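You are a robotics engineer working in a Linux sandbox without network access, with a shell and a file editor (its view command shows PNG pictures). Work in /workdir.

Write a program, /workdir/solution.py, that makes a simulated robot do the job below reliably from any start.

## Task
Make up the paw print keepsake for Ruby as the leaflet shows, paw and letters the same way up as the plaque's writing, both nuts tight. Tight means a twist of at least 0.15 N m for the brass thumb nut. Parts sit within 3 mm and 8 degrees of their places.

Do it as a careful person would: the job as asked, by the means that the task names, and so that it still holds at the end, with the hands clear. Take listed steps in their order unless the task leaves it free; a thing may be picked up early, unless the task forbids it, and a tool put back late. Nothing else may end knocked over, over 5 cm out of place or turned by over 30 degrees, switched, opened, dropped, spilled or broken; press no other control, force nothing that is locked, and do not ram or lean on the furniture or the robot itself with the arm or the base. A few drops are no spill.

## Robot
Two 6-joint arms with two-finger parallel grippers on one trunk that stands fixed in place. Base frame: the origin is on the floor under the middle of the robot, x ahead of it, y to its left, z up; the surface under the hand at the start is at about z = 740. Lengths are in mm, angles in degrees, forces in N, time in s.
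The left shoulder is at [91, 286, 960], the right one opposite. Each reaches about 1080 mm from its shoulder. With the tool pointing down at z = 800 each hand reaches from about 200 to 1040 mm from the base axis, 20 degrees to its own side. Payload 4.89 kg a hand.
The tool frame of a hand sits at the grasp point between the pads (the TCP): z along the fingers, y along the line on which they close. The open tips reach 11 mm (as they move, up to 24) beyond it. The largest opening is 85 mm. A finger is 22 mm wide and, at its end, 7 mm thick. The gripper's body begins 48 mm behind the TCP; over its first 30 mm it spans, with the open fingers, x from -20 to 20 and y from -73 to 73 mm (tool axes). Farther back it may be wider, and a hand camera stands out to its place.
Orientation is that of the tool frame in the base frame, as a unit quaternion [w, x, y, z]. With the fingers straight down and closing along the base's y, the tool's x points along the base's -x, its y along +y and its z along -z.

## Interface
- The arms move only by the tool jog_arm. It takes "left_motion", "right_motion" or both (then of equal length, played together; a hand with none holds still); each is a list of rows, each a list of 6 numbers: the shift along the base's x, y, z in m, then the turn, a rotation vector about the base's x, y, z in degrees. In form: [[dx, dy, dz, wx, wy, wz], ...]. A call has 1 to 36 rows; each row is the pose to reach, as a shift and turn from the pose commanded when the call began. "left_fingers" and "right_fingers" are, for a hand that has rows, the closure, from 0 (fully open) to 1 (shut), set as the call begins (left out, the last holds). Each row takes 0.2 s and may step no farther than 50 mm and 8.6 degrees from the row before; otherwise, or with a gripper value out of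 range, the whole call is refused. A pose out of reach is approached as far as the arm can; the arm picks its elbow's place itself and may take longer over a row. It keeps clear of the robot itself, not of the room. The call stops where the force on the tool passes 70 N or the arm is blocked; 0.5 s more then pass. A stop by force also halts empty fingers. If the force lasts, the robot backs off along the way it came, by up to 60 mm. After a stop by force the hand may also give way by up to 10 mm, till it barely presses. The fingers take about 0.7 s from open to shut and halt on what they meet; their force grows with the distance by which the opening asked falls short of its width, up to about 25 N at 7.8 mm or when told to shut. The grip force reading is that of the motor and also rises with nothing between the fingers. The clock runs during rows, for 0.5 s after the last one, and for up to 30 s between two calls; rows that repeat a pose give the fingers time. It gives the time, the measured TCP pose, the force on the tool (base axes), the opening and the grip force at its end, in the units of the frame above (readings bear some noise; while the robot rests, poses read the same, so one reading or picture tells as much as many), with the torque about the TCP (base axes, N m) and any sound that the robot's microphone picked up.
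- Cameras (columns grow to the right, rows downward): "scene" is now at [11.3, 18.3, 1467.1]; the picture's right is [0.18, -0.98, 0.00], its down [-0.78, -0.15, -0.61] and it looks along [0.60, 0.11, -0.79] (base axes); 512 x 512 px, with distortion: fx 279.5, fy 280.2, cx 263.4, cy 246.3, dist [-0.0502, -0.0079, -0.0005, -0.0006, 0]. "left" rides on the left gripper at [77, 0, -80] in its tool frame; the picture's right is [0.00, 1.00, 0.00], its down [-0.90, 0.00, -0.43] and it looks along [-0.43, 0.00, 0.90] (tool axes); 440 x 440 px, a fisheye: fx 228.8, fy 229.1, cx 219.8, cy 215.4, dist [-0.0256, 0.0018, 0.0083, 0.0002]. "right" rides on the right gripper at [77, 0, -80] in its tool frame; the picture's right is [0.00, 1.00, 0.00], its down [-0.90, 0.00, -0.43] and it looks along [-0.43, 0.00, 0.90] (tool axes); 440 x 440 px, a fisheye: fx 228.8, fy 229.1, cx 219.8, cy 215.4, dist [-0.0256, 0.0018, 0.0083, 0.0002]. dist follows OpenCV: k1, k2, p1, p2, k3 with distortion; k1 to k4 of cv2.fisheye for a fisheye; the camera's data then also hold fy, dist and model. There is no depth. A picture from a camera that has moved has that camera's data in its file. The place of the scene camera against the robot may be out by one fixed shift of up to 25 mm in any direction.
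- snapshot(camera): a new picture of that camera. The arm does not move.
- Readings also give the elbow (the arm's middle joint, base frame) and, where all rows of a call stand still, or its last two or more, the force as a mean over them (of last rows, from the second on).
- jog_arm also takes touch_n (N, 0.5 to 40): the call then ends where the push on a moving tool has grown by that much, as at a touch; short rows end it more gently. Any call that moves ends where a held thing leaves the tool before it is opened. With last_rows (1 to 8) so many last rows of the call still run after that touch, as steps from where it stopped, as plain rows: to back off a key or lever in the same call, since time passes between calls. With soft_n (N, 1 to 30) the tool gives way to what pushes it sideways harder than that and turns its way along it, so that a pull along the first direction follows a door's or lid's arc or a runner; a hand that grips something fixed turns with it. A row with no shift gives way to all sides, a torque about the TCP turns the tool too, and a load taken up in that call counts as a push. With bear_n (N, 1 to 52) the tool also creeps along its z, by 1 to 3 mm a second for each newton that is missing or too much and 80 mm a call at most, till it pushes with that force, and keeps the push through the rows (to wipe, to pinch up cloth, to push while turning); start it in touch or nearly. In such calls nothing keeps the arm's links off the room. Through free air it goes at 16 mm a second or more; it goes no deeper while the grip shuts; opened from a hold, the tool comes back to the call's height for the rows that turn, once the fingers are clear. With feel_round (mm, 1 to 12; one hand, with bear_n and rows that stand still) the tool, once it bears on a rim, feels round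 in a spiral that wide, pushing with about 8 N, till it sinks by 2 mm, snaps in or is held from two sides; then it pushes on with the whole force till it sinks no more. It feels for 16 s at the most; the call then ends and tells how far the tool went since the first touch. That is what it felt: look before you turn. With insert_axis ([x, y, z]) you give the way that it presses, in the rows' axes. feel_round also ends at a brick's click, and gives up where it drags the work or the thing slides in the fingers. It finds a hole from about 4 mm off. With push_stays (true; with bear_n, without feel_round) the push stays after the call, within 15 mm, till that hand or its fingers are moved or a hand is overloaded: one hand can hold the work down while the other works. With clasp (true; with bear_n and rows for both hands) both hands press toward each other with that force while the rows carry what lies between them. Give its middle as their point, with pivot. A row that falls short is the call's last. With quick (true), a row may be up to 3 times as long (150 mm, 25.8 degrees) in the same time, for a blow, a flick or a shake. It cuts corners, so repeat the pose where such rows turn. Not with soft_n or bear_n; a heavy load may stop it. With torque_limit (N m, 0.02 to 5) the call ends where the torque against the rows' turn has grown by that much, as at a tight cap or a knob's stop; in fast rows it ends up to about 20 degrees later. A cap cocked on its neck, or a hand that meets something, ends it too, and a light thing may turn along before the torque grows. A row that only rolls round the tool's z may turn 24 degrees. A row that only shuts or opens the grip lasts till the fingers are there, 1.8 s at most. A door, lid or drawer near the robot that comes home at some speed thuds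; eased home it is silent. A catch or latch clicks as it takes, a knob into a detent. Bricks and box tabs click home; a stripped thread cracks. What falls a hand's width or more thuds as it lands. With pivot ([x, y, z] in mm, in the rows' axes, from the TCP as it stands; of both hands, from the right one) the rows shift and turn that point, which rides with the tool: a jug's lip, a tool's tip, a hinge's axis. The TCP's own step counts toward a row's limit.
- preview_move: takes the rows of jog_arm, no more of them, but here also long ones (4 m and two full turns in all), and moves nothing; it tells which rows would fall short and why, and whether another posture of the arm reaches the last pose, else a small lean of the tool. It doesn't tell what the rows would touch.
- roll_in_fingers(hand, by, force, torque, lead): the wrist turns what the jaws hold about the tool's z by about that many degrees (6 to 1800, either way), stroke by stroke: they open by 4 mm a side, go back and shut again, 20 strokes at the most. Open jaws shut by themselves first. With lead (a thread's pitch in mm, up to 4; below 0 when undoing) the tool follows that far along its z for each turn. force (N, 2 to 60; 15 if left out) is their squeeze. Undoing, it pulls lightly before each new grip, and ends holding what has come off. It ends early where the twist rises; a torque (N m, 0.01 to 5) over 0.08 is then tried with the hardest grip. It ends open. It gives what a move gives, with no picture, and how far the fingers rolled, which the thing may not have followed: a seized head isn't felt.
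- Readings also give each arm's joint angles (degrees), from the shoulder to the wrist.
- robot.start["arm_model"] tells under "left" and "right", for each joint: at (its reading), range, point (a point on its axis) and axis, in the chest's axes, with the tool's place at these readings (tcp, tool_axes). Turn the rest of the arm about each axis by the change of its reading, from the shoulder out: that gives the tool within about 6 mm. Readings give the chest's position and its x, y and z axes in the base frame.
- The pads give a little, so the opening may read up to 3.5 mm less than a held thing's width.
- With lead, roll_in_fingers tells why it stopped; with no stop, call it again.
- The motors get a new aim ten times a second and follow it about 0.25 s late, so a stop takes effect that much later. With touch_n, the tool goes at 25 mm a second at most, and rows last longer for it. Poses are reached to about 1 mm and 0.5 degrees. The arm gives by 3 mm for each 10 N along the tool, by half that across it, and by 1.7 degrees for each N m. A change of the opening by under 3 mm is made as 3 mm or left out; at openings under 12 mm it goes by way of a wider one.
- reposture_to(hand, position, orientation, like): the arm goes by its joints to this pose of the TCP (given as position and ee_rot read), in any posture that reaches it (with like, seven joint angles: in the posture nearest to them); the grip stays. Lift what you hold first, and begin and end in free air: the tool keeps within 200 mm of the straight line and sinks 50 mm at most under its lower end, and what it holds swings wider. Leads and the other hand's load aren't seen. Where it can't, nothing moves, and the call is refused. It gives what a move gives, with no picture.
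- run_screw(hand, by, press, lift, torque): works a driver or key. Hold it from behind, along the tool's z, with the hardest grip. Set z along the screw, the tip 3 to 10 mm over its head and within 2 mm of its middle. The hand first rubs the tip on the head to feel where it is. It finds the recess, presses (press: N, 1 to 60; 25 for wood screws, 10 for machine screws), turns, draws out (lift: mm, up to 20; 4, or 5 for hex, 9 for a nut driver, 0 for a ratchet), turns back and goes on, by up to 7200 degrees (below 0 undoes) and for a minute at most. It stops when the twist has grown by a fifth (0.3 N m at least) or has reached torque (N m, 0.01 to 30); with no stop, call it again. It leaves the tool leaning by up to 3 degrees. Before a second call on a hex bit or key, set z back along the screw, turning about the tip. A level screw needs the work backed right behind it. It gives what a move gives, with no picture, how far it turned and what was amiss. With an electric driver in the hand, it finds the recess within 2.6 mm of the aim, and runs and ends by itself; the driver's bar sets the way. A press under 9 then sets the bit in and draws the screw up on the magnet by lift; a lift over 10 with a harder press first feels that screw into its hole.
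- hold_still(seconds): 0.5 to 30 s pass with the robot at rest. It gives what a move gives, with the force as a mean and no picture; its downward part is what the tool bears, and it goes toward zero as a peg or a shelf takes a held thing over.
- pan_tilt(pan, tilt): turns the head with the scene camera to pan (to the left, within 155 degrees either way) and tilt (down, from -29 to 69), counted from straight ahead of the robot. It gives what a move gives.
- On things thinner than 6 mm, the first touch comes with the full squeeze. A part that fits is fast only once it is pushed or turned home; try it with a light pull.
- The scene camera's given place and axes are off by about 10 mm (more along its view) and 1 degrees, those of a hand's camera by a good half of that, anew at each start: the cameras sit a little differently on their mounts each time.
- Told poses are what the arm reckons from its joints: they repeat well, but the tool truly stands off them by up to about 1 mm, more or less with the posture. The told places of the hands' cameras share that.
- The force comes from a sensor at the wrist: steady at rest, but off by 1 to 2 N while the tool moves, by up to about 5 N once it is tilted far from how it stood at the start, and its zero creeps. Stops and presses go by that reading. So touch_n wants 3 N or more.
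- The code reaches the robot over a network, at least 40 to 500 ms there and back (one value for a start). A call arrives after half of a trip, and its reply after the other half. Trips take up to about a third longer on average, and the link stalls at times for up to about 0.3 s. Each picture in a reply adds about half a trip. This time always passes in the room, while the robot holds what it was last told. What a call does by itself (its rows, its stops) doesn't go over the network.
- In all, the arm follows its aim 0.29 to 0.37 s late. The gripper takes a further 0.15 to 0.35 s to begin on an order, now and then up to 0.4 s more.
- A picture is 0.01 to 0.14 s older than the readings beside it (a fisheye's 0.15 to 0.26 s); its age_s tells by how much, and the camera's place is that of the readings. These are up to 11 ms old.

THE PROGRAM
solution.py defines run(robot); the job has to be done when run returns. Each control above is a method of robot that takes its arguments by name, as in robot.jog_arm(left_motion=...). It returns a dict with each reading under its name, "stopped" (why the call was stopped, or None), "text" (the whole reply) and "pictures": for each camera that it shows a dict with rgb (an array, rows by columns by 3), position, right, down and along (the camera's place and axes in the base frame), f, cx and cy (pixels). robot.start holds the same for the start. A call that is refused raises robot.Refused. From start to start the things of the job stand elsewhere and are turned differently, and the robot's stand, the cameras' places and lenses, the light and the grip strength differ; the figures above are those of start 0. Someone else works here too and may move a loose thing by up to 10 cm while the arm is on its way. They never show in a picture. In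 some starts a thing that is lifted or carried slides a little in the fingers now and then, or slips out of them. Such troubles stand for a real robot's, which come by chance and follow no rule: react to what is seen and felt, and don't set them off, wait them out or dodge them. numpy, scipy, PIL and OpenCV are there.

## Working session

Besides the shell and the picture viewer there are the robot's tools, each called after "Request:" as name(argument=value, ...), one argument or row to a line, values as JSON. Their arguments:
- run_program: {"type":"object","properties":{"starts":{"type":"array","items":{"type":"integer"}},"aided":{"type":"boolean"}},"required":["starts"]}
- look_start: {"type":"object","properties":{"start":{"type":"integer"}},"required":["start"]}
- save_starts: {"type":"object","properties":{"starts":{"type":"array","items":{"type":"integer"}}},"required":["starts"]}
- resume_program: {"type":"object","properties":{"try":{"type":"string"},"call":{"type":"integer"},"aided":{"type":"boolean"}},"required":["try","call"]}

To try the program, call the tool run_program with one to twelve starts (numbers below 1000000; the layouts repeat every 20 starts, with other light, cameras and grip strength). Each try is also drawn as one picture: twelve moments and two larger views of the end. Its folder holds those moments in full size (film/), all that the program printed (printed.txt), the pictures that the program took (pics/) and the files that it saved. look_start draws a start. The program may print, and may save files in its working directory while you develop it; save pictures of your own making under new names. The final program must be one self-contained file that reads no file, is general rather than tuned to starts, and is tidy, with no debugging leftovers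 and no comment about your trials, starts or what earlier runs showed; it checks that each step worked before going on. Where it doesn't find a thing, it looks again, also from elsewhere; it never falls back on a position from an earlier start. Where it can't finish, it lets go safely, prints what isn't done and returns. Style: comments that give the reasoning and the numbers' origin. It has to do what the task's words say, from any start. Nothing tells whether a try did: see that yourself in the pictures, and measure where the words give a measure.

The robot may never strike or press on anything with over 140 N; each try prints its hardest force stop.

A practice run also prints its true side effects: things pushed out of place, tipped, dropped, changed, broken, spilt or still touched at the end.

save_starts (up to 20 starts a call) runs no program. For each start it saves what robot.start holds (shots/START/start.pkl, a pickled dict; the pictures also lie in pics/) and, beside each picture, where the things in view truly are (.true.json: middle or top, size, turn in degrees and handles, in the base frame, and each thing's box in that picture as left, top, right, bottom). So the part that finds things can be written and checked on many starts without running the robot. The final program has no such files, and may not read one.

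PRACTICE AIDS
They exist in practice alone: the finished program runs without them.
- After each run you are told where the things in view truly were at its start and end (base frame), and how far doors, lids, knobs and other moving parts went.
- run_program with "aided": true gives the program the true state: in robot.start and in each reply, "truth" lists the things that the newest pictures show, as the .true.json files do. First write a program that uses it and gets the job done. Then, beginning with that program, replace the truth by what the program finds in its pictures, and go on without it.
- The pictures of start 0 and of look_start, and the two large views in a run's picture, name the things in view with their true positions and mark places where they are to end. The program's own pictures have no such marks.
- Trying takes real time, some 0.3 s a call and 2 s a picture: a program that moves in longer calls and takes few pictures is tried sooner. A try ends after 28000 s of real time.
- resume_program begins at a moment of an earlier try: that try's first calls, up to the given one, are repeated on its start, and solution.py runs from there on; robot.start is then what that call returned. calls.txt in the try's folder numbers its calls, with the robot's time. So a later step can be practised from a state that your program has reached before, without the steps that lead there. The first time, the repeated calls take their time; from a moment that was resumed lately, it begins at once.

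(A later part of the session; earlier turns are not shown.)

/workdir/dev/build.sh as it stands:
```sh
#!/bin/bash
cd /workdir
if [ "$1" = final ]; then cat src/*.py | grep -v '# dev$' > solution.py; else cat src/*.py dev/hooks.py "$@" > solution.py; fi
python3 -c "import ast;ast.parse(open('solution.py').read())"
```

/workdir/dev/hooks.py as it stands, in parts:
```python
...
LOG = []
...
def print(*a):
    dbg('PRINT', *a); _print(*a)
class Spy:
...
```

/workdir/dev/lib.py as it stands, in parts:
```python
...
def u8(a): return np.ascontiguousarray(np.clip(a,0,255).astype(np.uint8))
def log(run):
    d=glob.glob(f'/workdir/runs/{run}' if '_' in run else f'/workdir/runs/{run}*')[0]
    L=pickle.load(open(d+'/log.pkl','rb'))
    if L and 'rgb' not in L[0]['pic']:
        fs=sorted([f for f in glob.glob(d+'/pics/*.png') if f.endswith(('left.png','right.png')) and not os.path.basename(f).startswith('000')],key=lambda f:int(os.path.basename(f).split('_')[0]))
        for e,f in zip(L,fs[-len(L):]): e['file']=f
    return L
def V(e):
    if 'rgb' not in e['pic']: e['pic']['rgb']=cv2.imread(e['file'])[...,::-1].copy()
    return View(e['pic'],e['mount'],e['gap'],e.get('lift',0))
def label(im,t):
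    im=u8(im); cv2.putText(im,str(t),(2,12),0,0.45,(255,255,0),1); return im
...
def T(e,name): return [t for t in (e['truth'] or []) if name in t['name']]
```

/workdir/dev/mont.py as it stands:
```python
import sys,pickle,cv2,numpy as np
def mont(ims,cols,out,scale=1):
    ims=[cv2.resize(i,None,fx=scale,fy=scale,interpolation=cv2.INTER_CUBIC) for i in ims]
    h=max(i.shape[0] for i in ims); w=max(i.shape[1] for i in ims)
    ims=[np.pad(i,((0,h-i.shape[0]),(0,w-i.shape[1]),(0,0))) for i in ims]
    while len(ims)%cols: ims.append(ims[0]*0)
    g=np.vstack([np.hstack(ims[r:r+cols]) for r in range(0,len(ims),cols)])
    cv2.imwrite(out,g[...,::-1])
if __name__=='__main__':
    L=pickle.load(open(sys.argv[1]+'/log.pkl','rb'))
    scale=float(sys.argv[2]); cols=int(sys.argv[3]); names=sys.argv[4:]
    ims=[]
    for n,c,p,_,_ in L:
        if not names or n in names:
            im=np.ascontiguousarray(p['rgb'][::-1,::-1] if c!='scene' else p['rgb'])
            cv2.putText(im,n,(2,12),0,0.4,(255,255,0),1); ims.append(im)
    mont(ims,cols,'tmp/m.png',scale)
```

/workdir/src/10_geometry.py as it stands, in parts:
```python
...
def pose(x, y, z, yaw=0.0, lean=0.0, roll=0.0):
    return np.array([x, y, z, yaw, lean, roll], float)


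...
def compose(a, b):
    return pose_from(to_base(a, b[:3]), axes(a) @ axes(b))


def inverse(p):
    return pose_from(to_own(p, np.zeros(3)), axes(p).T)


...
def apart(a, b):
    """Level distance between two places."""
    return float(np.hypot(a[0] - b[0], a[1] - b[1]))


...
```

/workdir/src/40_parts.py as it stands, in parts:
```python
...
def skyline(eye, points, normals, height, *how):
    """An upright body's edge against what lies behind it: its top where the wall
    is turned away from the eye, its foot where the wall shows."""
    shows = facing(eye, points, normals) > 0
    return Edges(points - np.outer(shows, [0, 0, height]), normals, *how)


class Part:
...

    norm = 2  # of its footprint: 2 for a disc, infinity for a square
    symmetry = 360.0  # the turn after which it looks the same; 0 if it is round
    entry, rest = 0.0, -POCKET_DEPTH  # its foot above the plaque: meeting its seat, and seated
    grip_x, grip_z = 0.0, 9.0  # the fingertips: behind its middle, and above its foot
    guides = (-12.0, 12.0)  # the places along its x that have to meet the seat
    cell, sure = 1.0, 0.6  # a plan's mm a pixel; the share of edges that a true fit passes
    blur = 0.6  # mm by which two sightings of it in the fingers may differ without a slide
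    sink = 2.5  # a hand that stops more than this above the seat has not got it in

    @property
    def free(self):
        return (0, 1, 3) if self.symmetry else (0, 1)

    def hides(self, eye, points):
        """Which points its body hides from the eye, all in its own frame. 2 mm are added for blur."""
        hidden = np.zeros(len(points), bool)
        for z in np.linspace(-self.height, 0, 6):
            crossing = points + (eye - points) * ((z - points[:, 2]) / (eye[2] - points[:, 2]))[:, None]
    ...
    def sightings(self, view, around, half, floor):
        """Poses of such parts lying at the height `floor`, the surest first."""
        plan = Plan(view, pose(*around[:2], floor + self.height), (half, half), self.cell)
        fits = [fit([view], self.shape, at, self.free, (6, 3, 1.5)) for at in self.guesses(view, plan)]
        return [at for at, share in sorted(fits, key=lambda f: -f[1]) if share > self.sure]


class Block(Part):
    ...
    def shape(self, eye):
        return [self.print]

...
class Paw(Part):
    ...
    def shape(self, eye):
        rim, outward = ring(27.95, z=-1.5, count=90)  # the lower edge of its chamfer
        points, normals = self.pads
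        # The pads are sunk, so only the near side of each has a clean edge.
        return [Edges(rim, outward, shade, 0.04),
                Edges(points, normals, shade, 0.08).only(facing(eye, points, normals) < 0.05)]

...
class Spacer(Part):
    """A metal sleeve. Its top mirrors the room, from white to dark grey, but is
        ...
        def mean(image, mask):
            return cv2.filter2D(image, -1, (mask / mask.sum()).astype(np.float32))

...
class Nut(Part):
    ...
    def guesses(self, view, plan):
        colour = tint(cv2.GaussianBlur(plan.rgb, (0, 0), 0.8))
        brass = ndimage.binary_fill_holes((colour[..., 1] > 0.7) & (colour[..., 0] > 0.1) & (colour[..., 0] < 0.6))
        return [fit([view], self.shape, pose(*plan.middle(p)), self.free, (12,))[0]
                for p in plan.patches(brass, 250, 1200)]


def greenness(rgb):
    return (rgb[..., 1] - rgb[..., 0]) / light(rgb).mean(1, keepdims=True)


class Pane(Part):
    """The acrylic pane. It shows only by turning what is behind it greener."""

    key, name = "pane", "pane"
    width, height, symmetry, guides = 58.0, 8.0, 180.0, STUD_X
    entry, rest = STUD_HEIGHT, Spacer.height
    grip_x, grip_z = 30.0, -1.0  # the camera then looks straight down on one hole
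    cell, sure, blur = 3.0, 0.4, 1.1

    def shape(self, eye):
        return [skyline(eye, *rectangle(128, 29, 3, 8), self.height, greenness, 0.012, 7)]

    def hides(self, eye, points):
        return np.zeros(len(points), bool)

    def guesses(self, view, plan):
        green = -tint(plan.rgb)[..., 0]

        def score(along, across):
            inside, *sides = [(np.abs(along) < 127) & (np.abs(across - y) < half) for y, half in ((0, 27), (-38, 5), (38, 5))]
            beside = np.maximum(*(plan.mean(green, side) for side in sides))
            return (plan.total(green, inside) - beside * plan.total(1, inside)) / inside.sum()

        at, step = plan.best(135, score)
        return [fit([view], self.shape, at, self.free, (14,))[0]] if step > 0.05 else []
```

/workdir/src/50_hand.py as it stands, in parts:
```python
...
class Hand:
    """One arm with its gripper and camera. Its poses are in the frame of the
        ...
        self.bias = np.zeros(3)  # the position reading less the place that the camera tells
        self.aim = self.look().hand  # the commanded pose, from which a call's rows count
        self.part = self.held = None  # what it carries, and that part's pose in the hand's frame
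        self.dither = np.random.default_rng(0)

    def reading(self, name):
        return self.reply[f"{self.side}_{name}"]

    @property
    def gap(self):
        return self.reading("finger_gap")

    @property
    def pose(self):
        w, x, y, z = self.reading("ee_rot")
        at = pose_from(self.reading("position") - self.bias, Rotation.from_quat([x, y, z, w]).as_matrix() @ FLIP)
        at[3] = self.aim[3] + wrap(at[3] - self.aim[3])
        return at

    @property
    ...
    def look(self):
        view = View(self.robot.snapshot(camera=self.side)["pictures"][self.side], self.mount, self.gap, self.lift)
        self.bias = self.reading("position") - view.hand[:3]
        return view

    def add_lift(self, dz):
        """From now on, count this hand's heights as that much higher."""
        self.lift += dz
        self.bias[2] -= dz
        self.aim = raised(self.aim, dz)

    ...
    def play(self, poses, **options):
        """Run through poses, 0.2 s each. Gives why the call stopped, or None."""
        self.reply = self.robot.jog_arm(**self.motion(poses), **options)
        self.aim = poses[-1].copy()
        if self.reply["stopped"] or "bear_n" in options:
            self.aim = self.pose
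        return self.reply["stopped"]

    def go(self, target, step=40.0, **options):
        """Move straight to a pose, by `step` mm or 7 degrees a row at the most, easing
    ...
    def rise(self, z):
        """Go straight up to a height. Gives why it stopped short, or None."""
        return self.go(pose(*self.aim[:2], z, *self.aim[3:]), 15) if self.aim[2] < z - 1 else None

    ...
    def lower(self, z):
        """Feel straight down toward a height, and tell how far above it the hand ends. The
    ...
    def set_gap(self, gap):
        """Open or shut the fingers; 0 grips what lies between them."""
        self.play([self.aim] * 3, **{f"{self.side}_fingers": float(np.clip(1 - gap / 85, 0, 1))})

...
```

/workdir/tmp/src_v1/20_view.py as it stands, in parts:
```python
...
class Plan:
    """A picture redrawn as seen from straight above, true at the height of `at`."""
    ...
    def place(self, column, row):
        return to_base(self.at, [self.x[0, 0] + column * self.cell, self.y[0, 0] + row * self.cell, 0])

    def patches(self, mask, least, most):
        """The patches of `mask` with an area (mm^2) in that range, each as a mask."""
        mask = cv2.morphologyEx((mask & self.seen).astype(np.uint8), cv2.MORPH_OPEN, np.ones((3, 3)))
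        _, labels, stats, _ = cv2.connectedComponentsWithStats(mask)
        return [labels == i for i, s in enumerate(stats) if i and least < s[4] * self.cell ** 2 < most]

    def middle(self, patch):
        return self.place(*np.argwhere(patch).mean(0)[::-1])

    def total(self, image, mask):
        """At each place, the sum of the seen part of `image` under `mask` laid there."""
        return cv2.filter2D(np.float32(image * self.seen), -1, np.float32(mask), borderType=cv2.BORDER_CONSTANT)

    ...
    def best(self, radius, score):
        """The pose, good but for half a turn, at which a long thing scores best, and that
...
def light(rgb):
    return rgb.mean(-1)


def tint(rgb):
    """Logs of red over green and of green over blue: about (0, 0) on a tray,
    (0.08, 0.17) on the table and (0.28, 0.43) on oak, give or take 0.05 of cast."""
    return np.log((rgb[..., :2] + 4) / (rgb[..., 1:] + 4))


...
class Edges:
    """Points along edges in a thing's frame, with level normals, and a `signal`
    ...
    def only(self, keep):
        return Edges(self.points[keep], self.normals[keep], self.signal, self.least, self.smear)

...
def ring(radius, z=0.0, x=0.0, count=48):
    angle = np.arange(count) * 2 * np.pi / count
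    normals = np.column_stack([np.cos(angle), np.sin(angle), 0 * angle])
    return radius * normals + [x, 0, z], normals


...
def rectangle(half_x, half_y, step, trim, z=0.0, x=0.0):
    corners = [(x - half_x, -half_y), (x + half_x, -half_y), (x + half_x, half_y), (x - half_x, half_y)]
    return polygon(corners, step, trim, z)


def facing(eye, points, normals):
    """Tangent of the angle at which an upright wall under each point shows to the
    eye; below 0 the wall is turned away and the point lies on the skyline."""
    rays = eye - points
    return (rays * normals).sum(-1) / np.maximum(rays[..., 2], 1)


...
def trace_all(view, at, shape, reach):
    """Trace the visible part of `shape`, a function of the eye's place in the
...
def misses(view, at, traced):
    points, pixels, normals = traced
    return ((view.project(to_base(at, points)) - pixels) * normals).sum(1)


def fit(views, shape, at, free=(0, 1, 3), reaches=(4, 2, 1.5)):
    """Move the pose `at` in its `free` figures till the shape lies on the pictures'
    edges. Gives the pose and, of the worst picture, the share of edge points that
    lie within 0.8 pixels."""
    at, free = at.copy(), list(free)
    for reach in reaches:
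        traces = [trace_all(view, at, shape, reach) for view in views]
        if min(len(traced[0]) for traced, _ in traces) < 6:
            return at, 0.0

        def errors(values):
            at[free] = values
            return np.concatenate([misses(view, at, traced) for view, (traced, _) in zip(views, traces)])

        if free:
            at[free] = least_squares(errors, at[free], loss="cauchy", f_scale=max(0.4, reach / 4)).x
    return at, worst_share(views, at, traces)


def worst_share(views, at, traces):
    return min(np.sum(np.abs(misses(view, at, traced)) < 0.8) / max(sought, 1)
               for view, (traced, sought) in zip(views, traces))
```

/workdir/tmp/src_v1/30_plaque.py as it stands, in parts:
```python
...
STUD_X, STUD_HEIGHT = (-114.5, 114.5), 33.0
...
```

View /workdir/tmp/m.png

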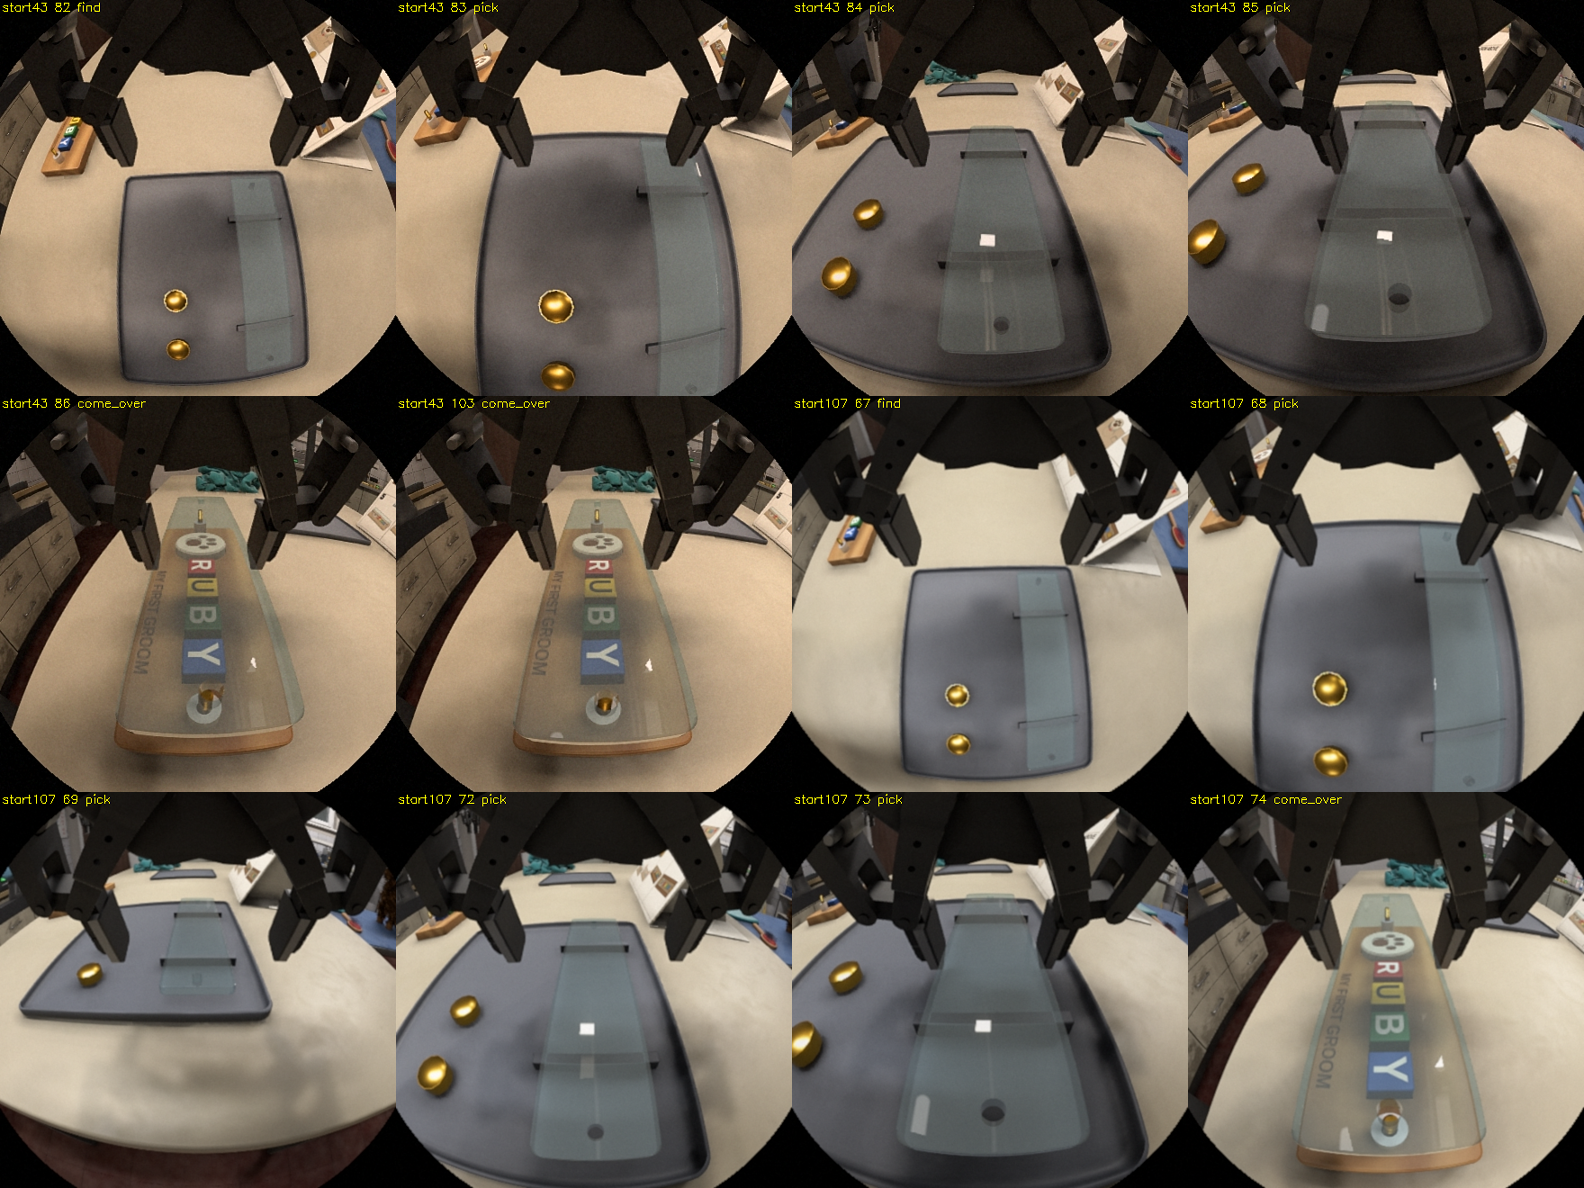

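```bash
cd /workdir; cat > dev/t28.py <<'E'
from lib import *
ims=[]
for run,idx in (('018_start43',[84,85,86]),('018_start107',[72,73,74]),('018_start102',[70,71,79]),('018_start21',[74,75,76,77])):
  L=log(run)
  for i in idx:
    e=L[i]; v=V(e); t=T(e,'pane')[0]; at=pose(*t['centre'][:2],t['centre'][2]+4,t['yaw']+180)
    p=Plan(v,compose(at,pose(-114.5,0,0)),(22,22),0.15)
    g=greenness(p.rgb.reshape(1,-1,3)).reshape(p.rgb.shape[:2])
    ims.append(label(np.vstack([u8(p.rgb*min(3,150/p.rgb.mean())),u8(np.dstack([128+700*(g-g.mean())]*3))]),f"{run[4:]} {i} {e['name']}"))
mont(ims,7,'tmp/m.png',0.75)
E
python3 dev/t28.py
```

```text
(no output)
```

View /workdir/tmp/m.png

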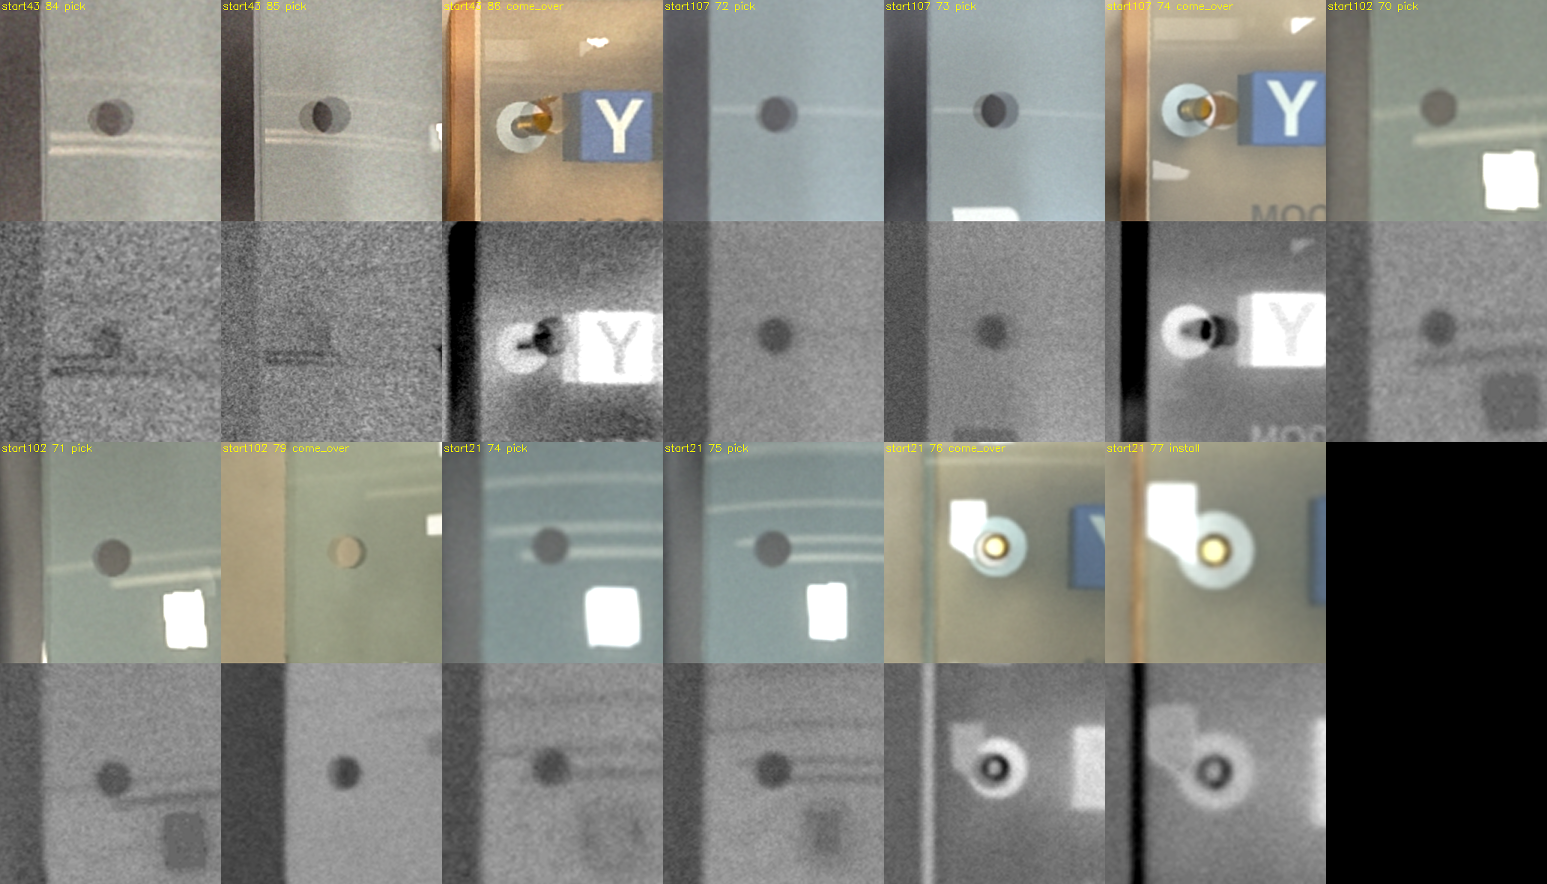

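```bash
cd /workdir; cat > dev/t29.py <<'E'
from lib import *
def mk(w,least):
    def haze(rgb): return rgb@np.array(w,np.float32)/light(rgb).mean(1,keepdims=True)
    def shape(eye):
        gs=[skyline(eye,*rectangle(128,29,3,8),8,haze,least,5)]
        for x in STUD_X:
            p,n=ring(3.5,x=x,count=20)
            gs.append(skyline(eye,p,-n,8,haze,least,1).only(np.abs(facing(eye,p,n))<0.5) if False else Edges(p,-n,haze,least,1).only(facing(eye,p,-n)>-0.1))
        return gs
    return shape
cw=lambda sh: lambda eye: [e.only(np.abs(e.normals[:, 0]) > 0.7) for e in sh(eye)]
for run,idx in (('018_start43',[82,83,84,85,86,94,96,97,98]),('018_start107',[67,68,72,73,74,75,76]),('018_start102',[68,69,70,71,72,74,79]),('018_start21',[72,73,74,75,76,77])):
  L=log(run)
  for i in idx:
    e=L[i]; v=V(e); t=T(e,'pane')[0]; at=pose(*t['centre'][:2],t['centre'][2]+4,t['yaw']+180)
    s=f"{run[9:]:>3} {i} {e['name'][:4]} {t['tilt']}"
    for w,least in (((-1,1,0),0.012),((-0.6,0.6,0.6),0.02),((-0.8,0.8,0.4),0.015)):
        sh=mk(w,least); a,q=fit([v],sh,at,(0,1,3,4) if t['tilt'] else (0,1,3),(10,5,3,1.5) if t['tilt'] else (4,2,1.5)); c=fit([v],cw(sh),a,(),(1.5,))[1]
        bad=max(fit([v],cw(sh),compose(a,pose(d,0,0)),(),(1.5,))[1] for d in (-20,-16,-12,-9,-7,-5,-3,3,5,7,9,12,16,20))
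        d=compose(inverse(at),a)
        s+=f" | {d[0]:5.1f} {d[1]:5.1f} {d[3]:5.1f} {q:.2f} {c:.2f} bad {bad:.2f}"
    print(s)
E
python3 dev/t29.py
```

```text
 43 82 find 0 |   0.1   1.0  -0.7 0.76 0.63 bad 0.45 |   0.2  -0.1  -0.1 0.54 0.61 bad 0.46 |   0.2   0.9  -0.8 0.60 0.71 bad 0.42
 43 83 pick 0 |  -0.8   0.6  -0.8 0.74 0.60 bad 0.58 |  -0.3  -0.6   0.4 0.45 0.82 bad 0.91 |  -0.4   0.5  -0.5 0.72 0.91 bad 0.80
 43 84 pick 0 |   0.5   0.6  -0.3 0.66 0.61 bad 0.39 |   0.5  -0.2  -0.9 0.58 0.50 bad 0.42 |   0.4  -0.2  -0.9 0.69 0.63 bad 0.55
 43 85 pick 0 |   0.7   0.5  -0.2 0.62 0.50 bad 0.42 |  -0.6   0.0  -0.5 0.56 0.37 bad 0.50 |  -0.6   0.1  -0.5 0.58 0.37 bad 0.53
 43 86 come 0 |  -0.6   0.6  -0.2 0.84 0.68 bad 0.45 |  -0.7   1.8   0.2 0.41 0.39 bad 0.50 |  -0.7   1.7   0.2 0.57 0.39 bad 0.58
 43 94 find 0 |  -0.2   1.3  -0.9 0.76 0.63 bad 0.33 |   0.2   0.9  -0.4 0.58 0.66 bad 0.56 |   0.2   1.0  -0.6 0.70 0.79 bad 0.53
 43 96 pick 0 |   1.1   1.3  -0.3 0.63 0.63 bad 0.35 |   0.7   0.2  -1.1 0.52 0.50 bad 0.58 |   0.6   0.3  -1.0 0.62 0.53 bad 0.60
 43 97 pick 0 |   0.6   1.1  -0.3 0.57 0.47 bad 0.42 |   0.4   0.8  -0.6 0.51 0.39 bad 0.50 |   0.4   0.8  -0.6 0.54 0.39 bad 0.55
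 43 98 come 0 |   0.3   1.2  -0.3 0.70 0.26 bad 0.42 |   0.3  -0.7   0.3 0.40 0.79 bad 0.61 |   0.3   1.5   0.0 0.55 0.79 bad 0.68
107 67 find 0 |   1.2  -0.4   0.0 0.82 0.71 bad 0.37 |   2.5  -1.0   0.2 0.51 0.63 bad 0.55 |   2.2  -0.9   0.3 0.57 0.79 bad 0.42
107 68 pick 0 |   0.3   0.1  -0.1 0.66 0.00 bad 0.48 |   1.0   0.4  -0.3 0.58 0.91 bad 0.50 |   1.0   0.3  -0.3 0.63 0.91 bad 0.50
107 72 pick 0 |   0.8   0.9   0.2 0.68 0.77 bad 0.29 |   0.8   0.4  -0.2 0.48 0.50 bad 0.21 |   0.8   0.5  -0.2 0.49 0.50 bad 0.24
107 73 pick 0 |   0.6   0.1   0.1 0.67 0.74 bad 0.37 |   0.4  -0.4  -0.2 0.58 0.37 bad 0.49 |   0.4  -0.4  -0.2 0.60 0.37 bad 0.49
107 74 come 0 |   0.3   0.4   0.2 0.89 0.71 bad 0.39 |   0.2  -0.8  -0.3 0.26 0.37 bad 0.18 |   0.1  -0.5  -0.3 0.38 0.32 bad 0.26
107 75 come 0 |  -0.1  -0.2   0.2 0.90 0.74 bad 0.37 |  -0.3  -1.5  -0.4 0.19 0.29 bad 0.05 |  -0.3  -1.3  -0.3 0.36 0.32 bad 0.21
107 76 inst 0 |  -0.6   0.1   0.2 0.89 0.77 bad 0.15 |  -0.2  -0.8  -0.4 0.48 0.32 bad 0.16 |  -0.3  -0.6  -0.3 0.56 0.37 bad 0.30
102 68 find 0 |  -0.3  -0.2   0.3 0.79 0.63 bad 0.37 |   0.0  -0.5   0.5 0.63 0.66 bad 0.63 |   0.1  -0.5   0.5 0.64 0.76 bad 0.53
102 69 pick 0 |  -1.3   0.1   0.4 0.70 0.74 bad 0.53 |  -0.0   0.2   0.5 0.62 1.00 bad 0.79 |  -0.1   0.2   0.5 0.64 1.00 bad 0.63
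102 70 pick 0 |   0.3   0.1   0.4 0.82 0.92 bad 0.00 |   0.2   0.0   0.3 0.64 0.96 bad 0.17 |   0.2   0.1   0.3 0.67 1.00 bad 0.32
102 71 pick 0 |  -0.0   0.1  -0.6 0.63 0.46 bad 0.00 |  -0.0  -0.1  -0.6 0.89 0.71 bad 0.53 |  -0.0  -0.1  -0.6 0.90 0.71 bad 0.47
102 72 come 5 |   0.1   0.3  -0.0 0.73 0.71 bad 0.00 |   0.8   1.7   0.7 0.59 0.79 bad 0.00 |   0.6  -0.6  -0.6 0.88 0.92 bad 0.00
102 74 come 4 |  -0.3   0.4   0.2 0.90 0.71 bad 0.17 |   4.3   0.5   0.1 0.70 0.62 bad 0.21 |   0.3   0.4   0.1 0.77 0.54 bad 0.08
102 79 come 6 |  -0.5  -0.3   0.1 0.92 1.00 bad 0.00 |  -2.3  -0.0   0.6 0.68 0.95 bad 0.00 |  -1.0  -0.1   0.2 0.89 1.00 bad 0.00
 21 72 find 0 |  -0.6  -0.7   0.5 0.77 0.66 bad 0.37 |  -0.5  -1.2   0.5 0.59 0.74 bad 0.39 |  -0.4  -1.1   0.6 0.62 0.84 bad 0.29
 21 73 pick 0 |  -1.3  -0.8   0.5 0.76 0.79 bad 0.47 |  -0.8  -0.5   0.5 0.68 1.00 bad 0.26 |  -0.8  -0.6   0.5 0.71 1.00 bad 0.21
 21 74 pick 0 |  -0.4  -0.4   0.6 0.68 0.62 bad 0.37 |  -0.5  -0.4   0.4 0.57 0.83 bad 0.37 |  -0.5  -0.4   0.4 0.59 0.83 bad 0.39
 21 75 pick 0 |  -0.5   0.9   0.8 0.77 0.75 bad 0.00 |  -0.6   0.7   0.7 0.94 0.83 bad 0.60 |  -0.6   0.7   0.7 0.93 0.79 bad 0.45
 21 76 come 0 |  -0.7  -0.3   0.2 0.91 0.83 bad 0.00 |  -0.4  -0.6  -0.3 0.74 0.54 bad 0.46 |  -0.6  -0.6  -0.2 0.85 0.75 bad 0.38
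 21 77 inst 0 |  -0.6   0.2   0.2 0.98 1.00 bad 0.00 |  -0.2  -0.3  -0.0 0.68 0.83 bad 0.08 |  -0.3  -0.1   0.0 0.72 0.83 bad 0.00
```

```bash
cd /workdir; cat > dev/e15.py <<'E'
def run(robot):
    robot=Spy(robot); R=Hand(robot,'right'); R.mount=np.array([0.75,5.77,-7.69,-0.46,-0.18,0.29]); R.add_lift(0.13)
    print('start',R.pose,R.reading('force'),R.reading('joint angles'))
    z=R.pose[2]
    R.play([R.aim]*3,bear_n=6,feel_round=2,insert_axis=[0,0,-1]); print(R.pose,R.reading('force'),R.reply['t'],R.reply['stopped'],R.reply['text'][:600])
    print(R.lower(z-23),R.pose,R.reading('force'))
    R.set_gap(30); R.rise(900); R.look()
    t=pose(600,0,900,-160); print(R.go(t),R.pose,R.reading('joint angles'),R.reply['text'][:400])
    R.aim=R.pose; t=pose(600,0,900,-60); print(R.go(t),R.pose,R.reading('joint angles'))
    t=pose(1100,0,900,-60); print(R.go(t),R.pose,R.reading('joint angles'),R.reply['text'][:400])
    R.aim=R.pose; t=pose(700,0,900,0); print(R.go(t),R.pose,R.reading('joint angles'))
    pickle.dump(LOG, open('log.pkl', 'wb'))
E
dev/build.sh dev/e15.py
```

```text
(no output)
```

Request:
resume_program(
  try="018_start102",
  call=245,
  aided=true,
)

```text
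start 102: the program ran to its end; ended at 448 s after 10 calls; force stops 0; side effects: none; picture: runs/019_start102/film.png
truly, at the start (base frame, mm): oak plaque middle [779.0, 113.0, 767.0], turned -165.0 degrees; paw cast middle [905.0, 420.0, 752.0], turned -90.0 degrees; red letter block middle [790.0, 320.0, 753.0], turned -82.0 degrees; yellow letter block middle [795.0, 442.0, 753.0], turned -96.0 degrees; green letter block middle [900.0, 322.0, 753.0], turned -100.0 degrees; blue letter block middle [820.0, 380.0, 753.0], turned -85.0 degrees; acrylic pane middle [911.0, -217.0, 758.0], turned -85.0 degrees; spacer sleeve middle [795.0, -132.0, 752.0], turned -85.0 degrees; spacer sleeve middle [801.0, -192.0, 752.0], turned -85.0 degrees; brass thumb nut middle [807.0, -257.0, 751.0], turned -85.0 degrees; brass thumb nut middle [813.0, -319.0, 751.0], turned -85.0 degrees; keepsake parts tray middle [850.0, 380.0, 746.0], turned -90.0 degrees; keepsake parts tray middle [849.0, -223.0, 747.0], turned -85.0 degrees
truly, at the end (base frame, mm): oak plaque middle [578.0, 84.0, 767.0], turned -90.0 degrees; paw cast middle [579.0, 149.0, 761.0], turned -90.0 degrees; red letter block middle [578.0, 96.0, 762.0], turned -90.0 degrees; yellow letter block middle [579.0, 64.0, 762.0], turned -91.0 degrees; green letter block middle [578.0, 33.0, 762.0], turned -91.0 degrees; blue letter block middle [578.0, 2.0, 762.0], turned -90.0 degrees; acrylic pane middle [911.0, -217.0, 758.0], turned -85.0 degrees; spacer sleeve middle [579.0, -30.0, 768.0], turned 114.0 degrees; spacer sleeve middle [579.0, 198.0, 768.0], turned -84.0 degrees; brass thumb nut middle [807.0, -257.0, 751.0], turned -85.0 degrees; brass thumb nut middle [813.0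, -319.0, 751.0], turned -85.0 degrees; keepsake parts tray middle [849.0, -223.0, 747.0], turned -85.0 degrees; teal t-shirt middle [684.0, 696.0, 786.0], its own corners (two of the hem, then the upper outer ends) [[641.0, 597.0, 742.0], [660.0, 630.0, 741.0], [724.0, 599.0, 770.0], [710.0, 600.0, 744.0]], the middle of its top edge [706.0, 755.0, 819.0], 13% lying open; keepsake leaflet middle [1120.0, 67.0, 873.0], turned -90.0 degrees; keepsake parts tray middle [850.0, 380.0, 746.0], turned -90.0 degrees
start [579.47 -30.87 810.7  -89.6   -0.    -0.32] [-0.1, 0.3, 1.0] [24.9, 34.4, 0.0, 96.6, 130.8, 89.8, 114.5]
[578.87 -30.47 789.5  -89.51  -0.16   0.  ] [-0.2, 0.1, 0.5] 428.2 stopped in row 3 (right hand): it sank and bears again, or is held from two sides; the commanded pose is now the measured one t: 428.2
left_position: [450.1, 559.2, 1020.6]
left_ee_rot: [-0.001, 0.001, 1.0, -0.003]
left_force: [-0.2, -0.3, 0.2]
left_mean force: [0.01, -0.37, 0.22]
left_torque: [0.05, -0.04, 0.01]
left_finger_gap: 35.5
left_gripper_force: 0.0
left_joint angles: [-38.6, -11.2, 0.0, 118.1, 106.6, 89.8, -38.7]
left_elbow: [-0.0, 363.2, 1377.2]
right_position: [578.7, -30.2, 789.5]
right_ee_rot: [-0.001, 0.704, 0.71, 0.001]
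right_force: [-0.2, 0.1, 0.5]
right_mean force: [-0.57, 0.04, 3.51]
right_torque: [-0.02, -0.03, -0.02]
right_finger_gap: 14.8
right_gripper_force: 42.0
right_joint angles: [24.9, 36.3
1.7999999999999545 [578.77 -30.37 789.5  -89.51  -0.08  -0.08] [-0.6, 0.5, 0.2]
None [ 597.38   -5.34  899.88 -149.26    0.08   -0.14] [26.2, 31.0, 0.0, 86.7, 117.6, 89.9, 175.6] t: 437.9
left_position: [450.1, 559.2, 1020.6]
left_ee_rot: [-0.001, 0.001, 1.0, -0.003]
left_force: [-0.2, -0.2, 0.1]
left_torque: [0.03, -0.04, 0.01]
left_finger_gap: 35.5
left_gripper_force: 0.1
left_joint angles: [-38.6, -11.2, 0.0, 118.1, 106.6, 89.8, -38.7]
left_elbow: [-0.0, 363.2, 1377.2]
right_position: [597.4, -5.3, 899.8]
right_ee_rot: [-0.001, 0.964, 0.265, -0.001]
right_force: [-0.5, 
None [599.88  -0.24 899.98 -60.1    0.06  -0.1 ] [26.6, 31.6, 0.0, 85.7, 117.2, 90.1, 86.7]
None [863.98  -0.54 899.48 -60.1    0.1    0.06] [19.1, 76.6, 0.0, 1.3, 78.0, 90.1, 79.2] t: 444.6
left_position: [450.2, 559.1, 1020.5]
left_ee_rot: [-0.001, 0.001, 1.0, -0.003]
left_force: [0.0, -0.5, -0.1]
left_torque: [0.08, -0.02, 0.0]
left_finger_gap: 35.5
left_gripper_force: 0.1
left_joint angles: [-38.6, -11.2, 0.0, 118.1, 106.6, 89.8, -38.7]
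left_elbow: [-0.0, 363.2, 1377.2]
right_position: [864.0, -0.5, 899.4]
right_ee_rot: [0.001, 0.501, 0.866, 0.0]
right_force: [-0.2, 0.6, 
None [700.18   0.26 900.48   0.23  -0.11   0.23] [23.1, 42.1, 0.0, 67.8, 109.9, 89.7, 22.9]
```

```bash
cd /workdir; python3 - <<'E'
def sub(f,a,b,n=1):
    s=open(f).read(); assert a in s,(f,a); open(f,'w').write(s.replace(a,b) if n==0 else s.replace(a,b,n))
def between(f,a,b,new):
    s=open(f).read(); i=s.index(a); j=s.index(b,i) if b else len(s); open(f,'w').write(s[:i]+new+s[j:])
V,P,H,J='src/20_view.py','src/40_parts.py','src/50_hand.py','src/60_job.py'
between(V,'def fit(views','def worst_share','''def fit(views, shape, at, free=(0, 1, 3), reaches=(4, 2, 1.5)):
    """Move the pose `at` in its `free` figures till the shape lies on the pictures'
    edges. Gives the pose and, of the worst picture, the share of edge points that
    lie within 0.8 pixels."""
    at, free = at.copy(), list(free)
    for reach in reaches:
        traces = [trace_all(view, at, shape, reach) for view in views]
        if min(len(traced[0]) for traced, _ in traces) < 6:
            return at, 0.0
        start = at[free]

        def errors(values):
            at[free] = values
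            stay = 0.1 * (values - start)  # holds a figure that no edge in view fixes
            return np.concatenate([misses(view, at, traced) for view, (traced, _) in zip(views, traces)] + [stay])

        if free:
            at[free] = least_squares(errors, start, loss="cauchy", f_scale=max(0.4, reach / 4)).x
    return at, worst_share(views, at, traces)


def fit_long(views, shape, at, free=(0, 1, 3), reaches=(4, 2, 1.5)):
    """fit() for a long thing. Its sides fit wherever it has slid along them, so the
    share is no better than that of its cross edges in the last picture."""
    at, share = fit(views, shape, at, free, reaches)
    crosswise = fit(views[-1:], lambda eye: [e.only(np.abs(e.normals[:, 0]) > 0.7) for e in shape(eye)], at, (), (1.5,))
    return at, min(share, crosswise[1])


''')
sub(P,'''    @property
    def free(self):
        return (0, 1, 3) if self.symmetry else (0, 1)
''','''    def fit(self, views, at, more=(), reaches=(4, 2, 1.5)):
        """Fit its place, its turn if it shows one, and `more` figures of its pose."""
        return fit(views, self.shape, at, ((0, 1, 3) if self.symmetry else (0, 1)) + more, reaches)

    def locate(self, views, at):
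        """Its exact pose from a view from straight above and one from the side, which
        together give its height too."""
        at = self.fit(views[:1], at, (), (10, 5, 2))[0]
        return self.fit(views, at, (2,), (8, 4, 2, 1.5))
''')
sub(P,'''        fits = [fit([view], self.shape, at, self.free, (6, 3, 1.5)) for at in self.guesses(view, plan)]''',
'''        fits = [self.fit([view], at, (), (6, 3, 1.5)) for at in self.guesses(view, plan)]''')
sub(P,'''        return [fit([view], self.shape, pose(*plan.middle(p)), self.free, (12,))[0]
                for p in plan.patches(brass, 250, 1200)]''','''        return [self.fit([view], pose(*plan.middle(p)), (), (12,))[0] for p in plan.patches(brass, 250, 1200)]''')
sub(P,'''    sink = 2.5  # a hand that stops more than this above the seat has not got it in
''','''    sink = 2.5  # a hand that stops more than this above the seat has not got it in
    tilts, droop = (), 0.0  # the further figures of its pose that a picture can check; room for a tilt
''')
between(P,'def greenness',None,'''def greenness(rgb):
    return (rgb[..., 1] - rgb[..., 0]) / light(rgb).mean(1, keepdims=True)


def haze(rgb):
    """Each face of the pane lays a pale blue-green over what is behind it, be that dark or bright."""
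    return rgb @ np.float32([-0.6, 0.6, 0.6]) / light(rgb).mean(1, keepdims=True)


class Pane(Part):
    """The acrylic pane, with a 7 mm hole for each stud."""

    key, name = "pane", "pane"
    width, height, symmetry, guides = 58.0, 8.0, 180.0, STUD_X
    entry, rest = STUD_HEIGHT, Spacer.height
    grip_x, grip_z = 30.0, -1.0  # the camera then looks straight down on one hole
    cell, sure, blur = 3.0, 0.45, 1.1
    tilts, droop = (2, 4), 25.0  # turning by 9 degrees between the pads lowers its far end that much

    def shape(self, eye):
        return [skyline(eye, *rectangle(128, 29, 3, 8), self.height, greenness, 0.012, 7)]

    def bare_shape(self, eye):
        """With the holes' rims in both faces, which show well where no stud is near."""
        rims = [ring(3.5, z, x, 20) for x in STUD_X for z in (0, -self.height)]
        return self.shape(eye) + [Edges(points, -normals, haze, 0.03) for points, normals in rims]

    def hides(self, eye, points):
        return np.zeros(len(points), bool)

    def fit(self, views, at, more=(), reaches=(4, 2, 1.5)):
        return fit(views, self.shape, at, (0, 1, 3) + more, reaches)

    def locate(self, views, at):
        """Its ends are easily mistaken for the tray's rim, so the nearer hole tells how it lies lengthwise."""
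        hole = min((compose(at, pose(x, 0, -self.height / 2)) for x in STUD_X), key=lambda p: apart(p, views[1].eye))
        plan = Plan(views[1], hole, (40, 12), 0.5)
        level = ndimage.uniform_filter(haze(plan.rgb.reshape(1, -1, 3)).reshape(plan.seen.shape), 8)
        around = np.min([np.roll(level, step, axis) for step in (-15, 15) for axis in (0, 1)], 0)
        score = np.where(plan.seen & (np.abs(plan.x) < 32) & (np.abs(plan.y) < 4), around - level, -1)
        at = at + pose(*(plan.place(*np.unravel_index(score.argmax(), score.shape)[::-1]) - hole[:3]))
        at = fit(views, self.shape, at, (0, 1, 2, 3), (4, 2))[0]
        return fit_long(views, self.bare_shape, at, (0, 1, 2, 3), (2, 1.5))

    def guesses(self, view, plan):
        green = -tint(plan.rgb)[..., 0]

        def score(along, across):
            inside, *sides = [(np.abs(along) < 127) & (np.abs(across - y) < half) for y, half in ((0, 27), (-38, 5), (38, 5))]
            beside = np.maximum(*(plan.mean(green, side) for side in sides))
            return (plan.total(green, inside) - beside * plan.total(1, inside)) / inside.sum()

        at, step = plan.best(135, score)
        return [self.fit([view], at, (), (14,))[0]] if step > 0.05 else []
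''')
E
cat > dev/t30.py <<'E'
from lib import *
p=Pane()
for run,idx in (('018_start43',[82,94,106]),('018_start107',[67,70]),('018_start102',[68]),('018_start21',[72]),('015_start21',[93])):
  L=log(run)
  for i in idx:
    vs=[V(L[i+k]) for k in range(5)]; t=T(L[i],'pane')[0]; tr=pose(*t['centre'][:2],t['centre'][2]+4,t['yaw']+180)
    s=p.sightings(vs[0],vs[0].eye,220,754)
    if not s: print(run,i,'none'); continue
    def d(a): return compose(inverse(tr),a)[[0,1,2,3,4]]
    a,q=p.locate(vs[1:3],s[0]); print(run,i,'find',d(s[0]),'loc',d(a),round(q,2))
    if L[i+3]['name']!='pick': continue
    for nm,sh in (('outline',p.shape),('bare',p.bare_shape)):
        b,qb=fit_long([vs[3]],sh,a); held=compose(inverse(vs[3].hand),b)
        before=compose(vs[4].hand,held); n,qn=fit_long([vs[4]],p.shape,before,(0,1,2,3,4),(6,3,1.5))
        print('    ',nm,'gripped',compose(inverse(a),b)[[0,1,3]],round(qb,2),'hover',compose(inverse(before),n),round(qn,2),T(L[i+4],'pane')[0]['tilt'])
E
python3 dev/t30.py
```

```text
018_start43 82 find [ 9.46  0.9   0.   -0.76 -0.  ] loc [ 0.76  0.41 -0.42 -0.5  -0.  ] 0.63
     outline gripped [ 0.88 -0.03  0.21] 0.46 hover [ 0.07 -0.24  0.55 -0.2   0.02  0.  ] 0.94 0
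     bare gripped [ 0.77 -0.04  0.22] 0.38 hover [ 0.18 -0.24  0.55 -0.21  0.02  0.  ] 0.94 0
018_start43 94 find [ 9.29  1.13  0.   -0.86 -0.  ] loc [ 1.07  1.23 -0.38 -0.51 -0.  ] 0.65
     outline gripped [ 0.39 -0.15  0.1 ] 0.68 hover [ 0.12 -0.19  0.12 -0.11  0.02 -0.  ] 0.89 0
     bare gripped [ 0.32 -0.15  0.1 ] 0.5 hover [ 0.19 -0.19  0.12 -0.12  0.02 -0.  ] 0.89 0
018_start43 106 find [-11.59   0.29   0.    -0.58  -0.  ] loc [ 6.43  0.25 -0.9  -0.43 -0.  ] 0.31
     outline gripped [-3.21  0.48  0.61] 0.64 hover [-1.83 -1.08  0.9  -0.85 -0.14 -0.  ] 0.94 0
     bare gripped [-3.05  0.49  0.61] 0.45 hover [-1.99 -1.08  0.9  -0.85 -0.14 -0.  ] 0.94 0
018_start107 67 find [-10.39  -0.41   0.     0.03  -0.  ] loc [ 1.66  0.56  0.11  0.07 -0.  ] 0.37
018_start107 70 find [-9.99 -0.06  0.    0.02 -0.  ] loc [ 0.94  0.21  0.33 -0.17 -0.  ] 0.52
     outline gripped [-0.33  0.84  0.25] 0.66 hover [-0.11 -0.37 -0.5  -0.23 -0.13 -0.  ] 1.0 0
     bare gripped [-0.23  0.84  0.24] 0.57 hover [-0.21 -0.37 -0.5  -0.22 -0.13 -0.  ] 1.0 0
018_start102 68 find [-12.2   -0.21   0.     0.29  -0.  ] loc [ 0.15  0.14 -1.72  0.36 -0.  ] 0.82
     outline gripped [-0.68  0.2   0.02] 0.55 hover [ 0.44  0.17 -5.08  0.25 -4.84 -0.  ] 0.88 5
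     bare gripped [-0.41  0.86  0.45] 0.51 hover [ 0.16 -0.49 -5.07 -0.18 -4.84 -0.  ] 0.88 5
018_start21 72 find [-0.7  -0.68  0.    0.48 -0.  ] loc [-0.53 -0.54 -1.18  0.48 -0.  ] 0.48
     outline gripped [-0.35  0.23  0.29] 0.77 hover [ 0.29 -0.09  0.36 -0.11 -0.16  0.  ] 0.99 0
     bare gripped [-0.21  0.3   0.26] 0.53 hover [ 0.14 -0.16  0.36 -0.08 -0.16  0.  ] 0.99 0
015_start21 93 find [-0.9  -0.65  0.    0.06 -0.  ] loc [-0.44 -0.45 -1.36  0.24 -0.  ] 0.46
     outline gripped [-0.36 -0.24  0.06] 0.6 hover [ 0.08 -0.27  0.79  0.04 -0.15  0.  ] 0.96 0
     bare gripped [0.05 0.25 0.44] 0.52 hover [-0.34 -0.74  0.78 -0.35 -0.15 -0.  ] 0.96 0
```

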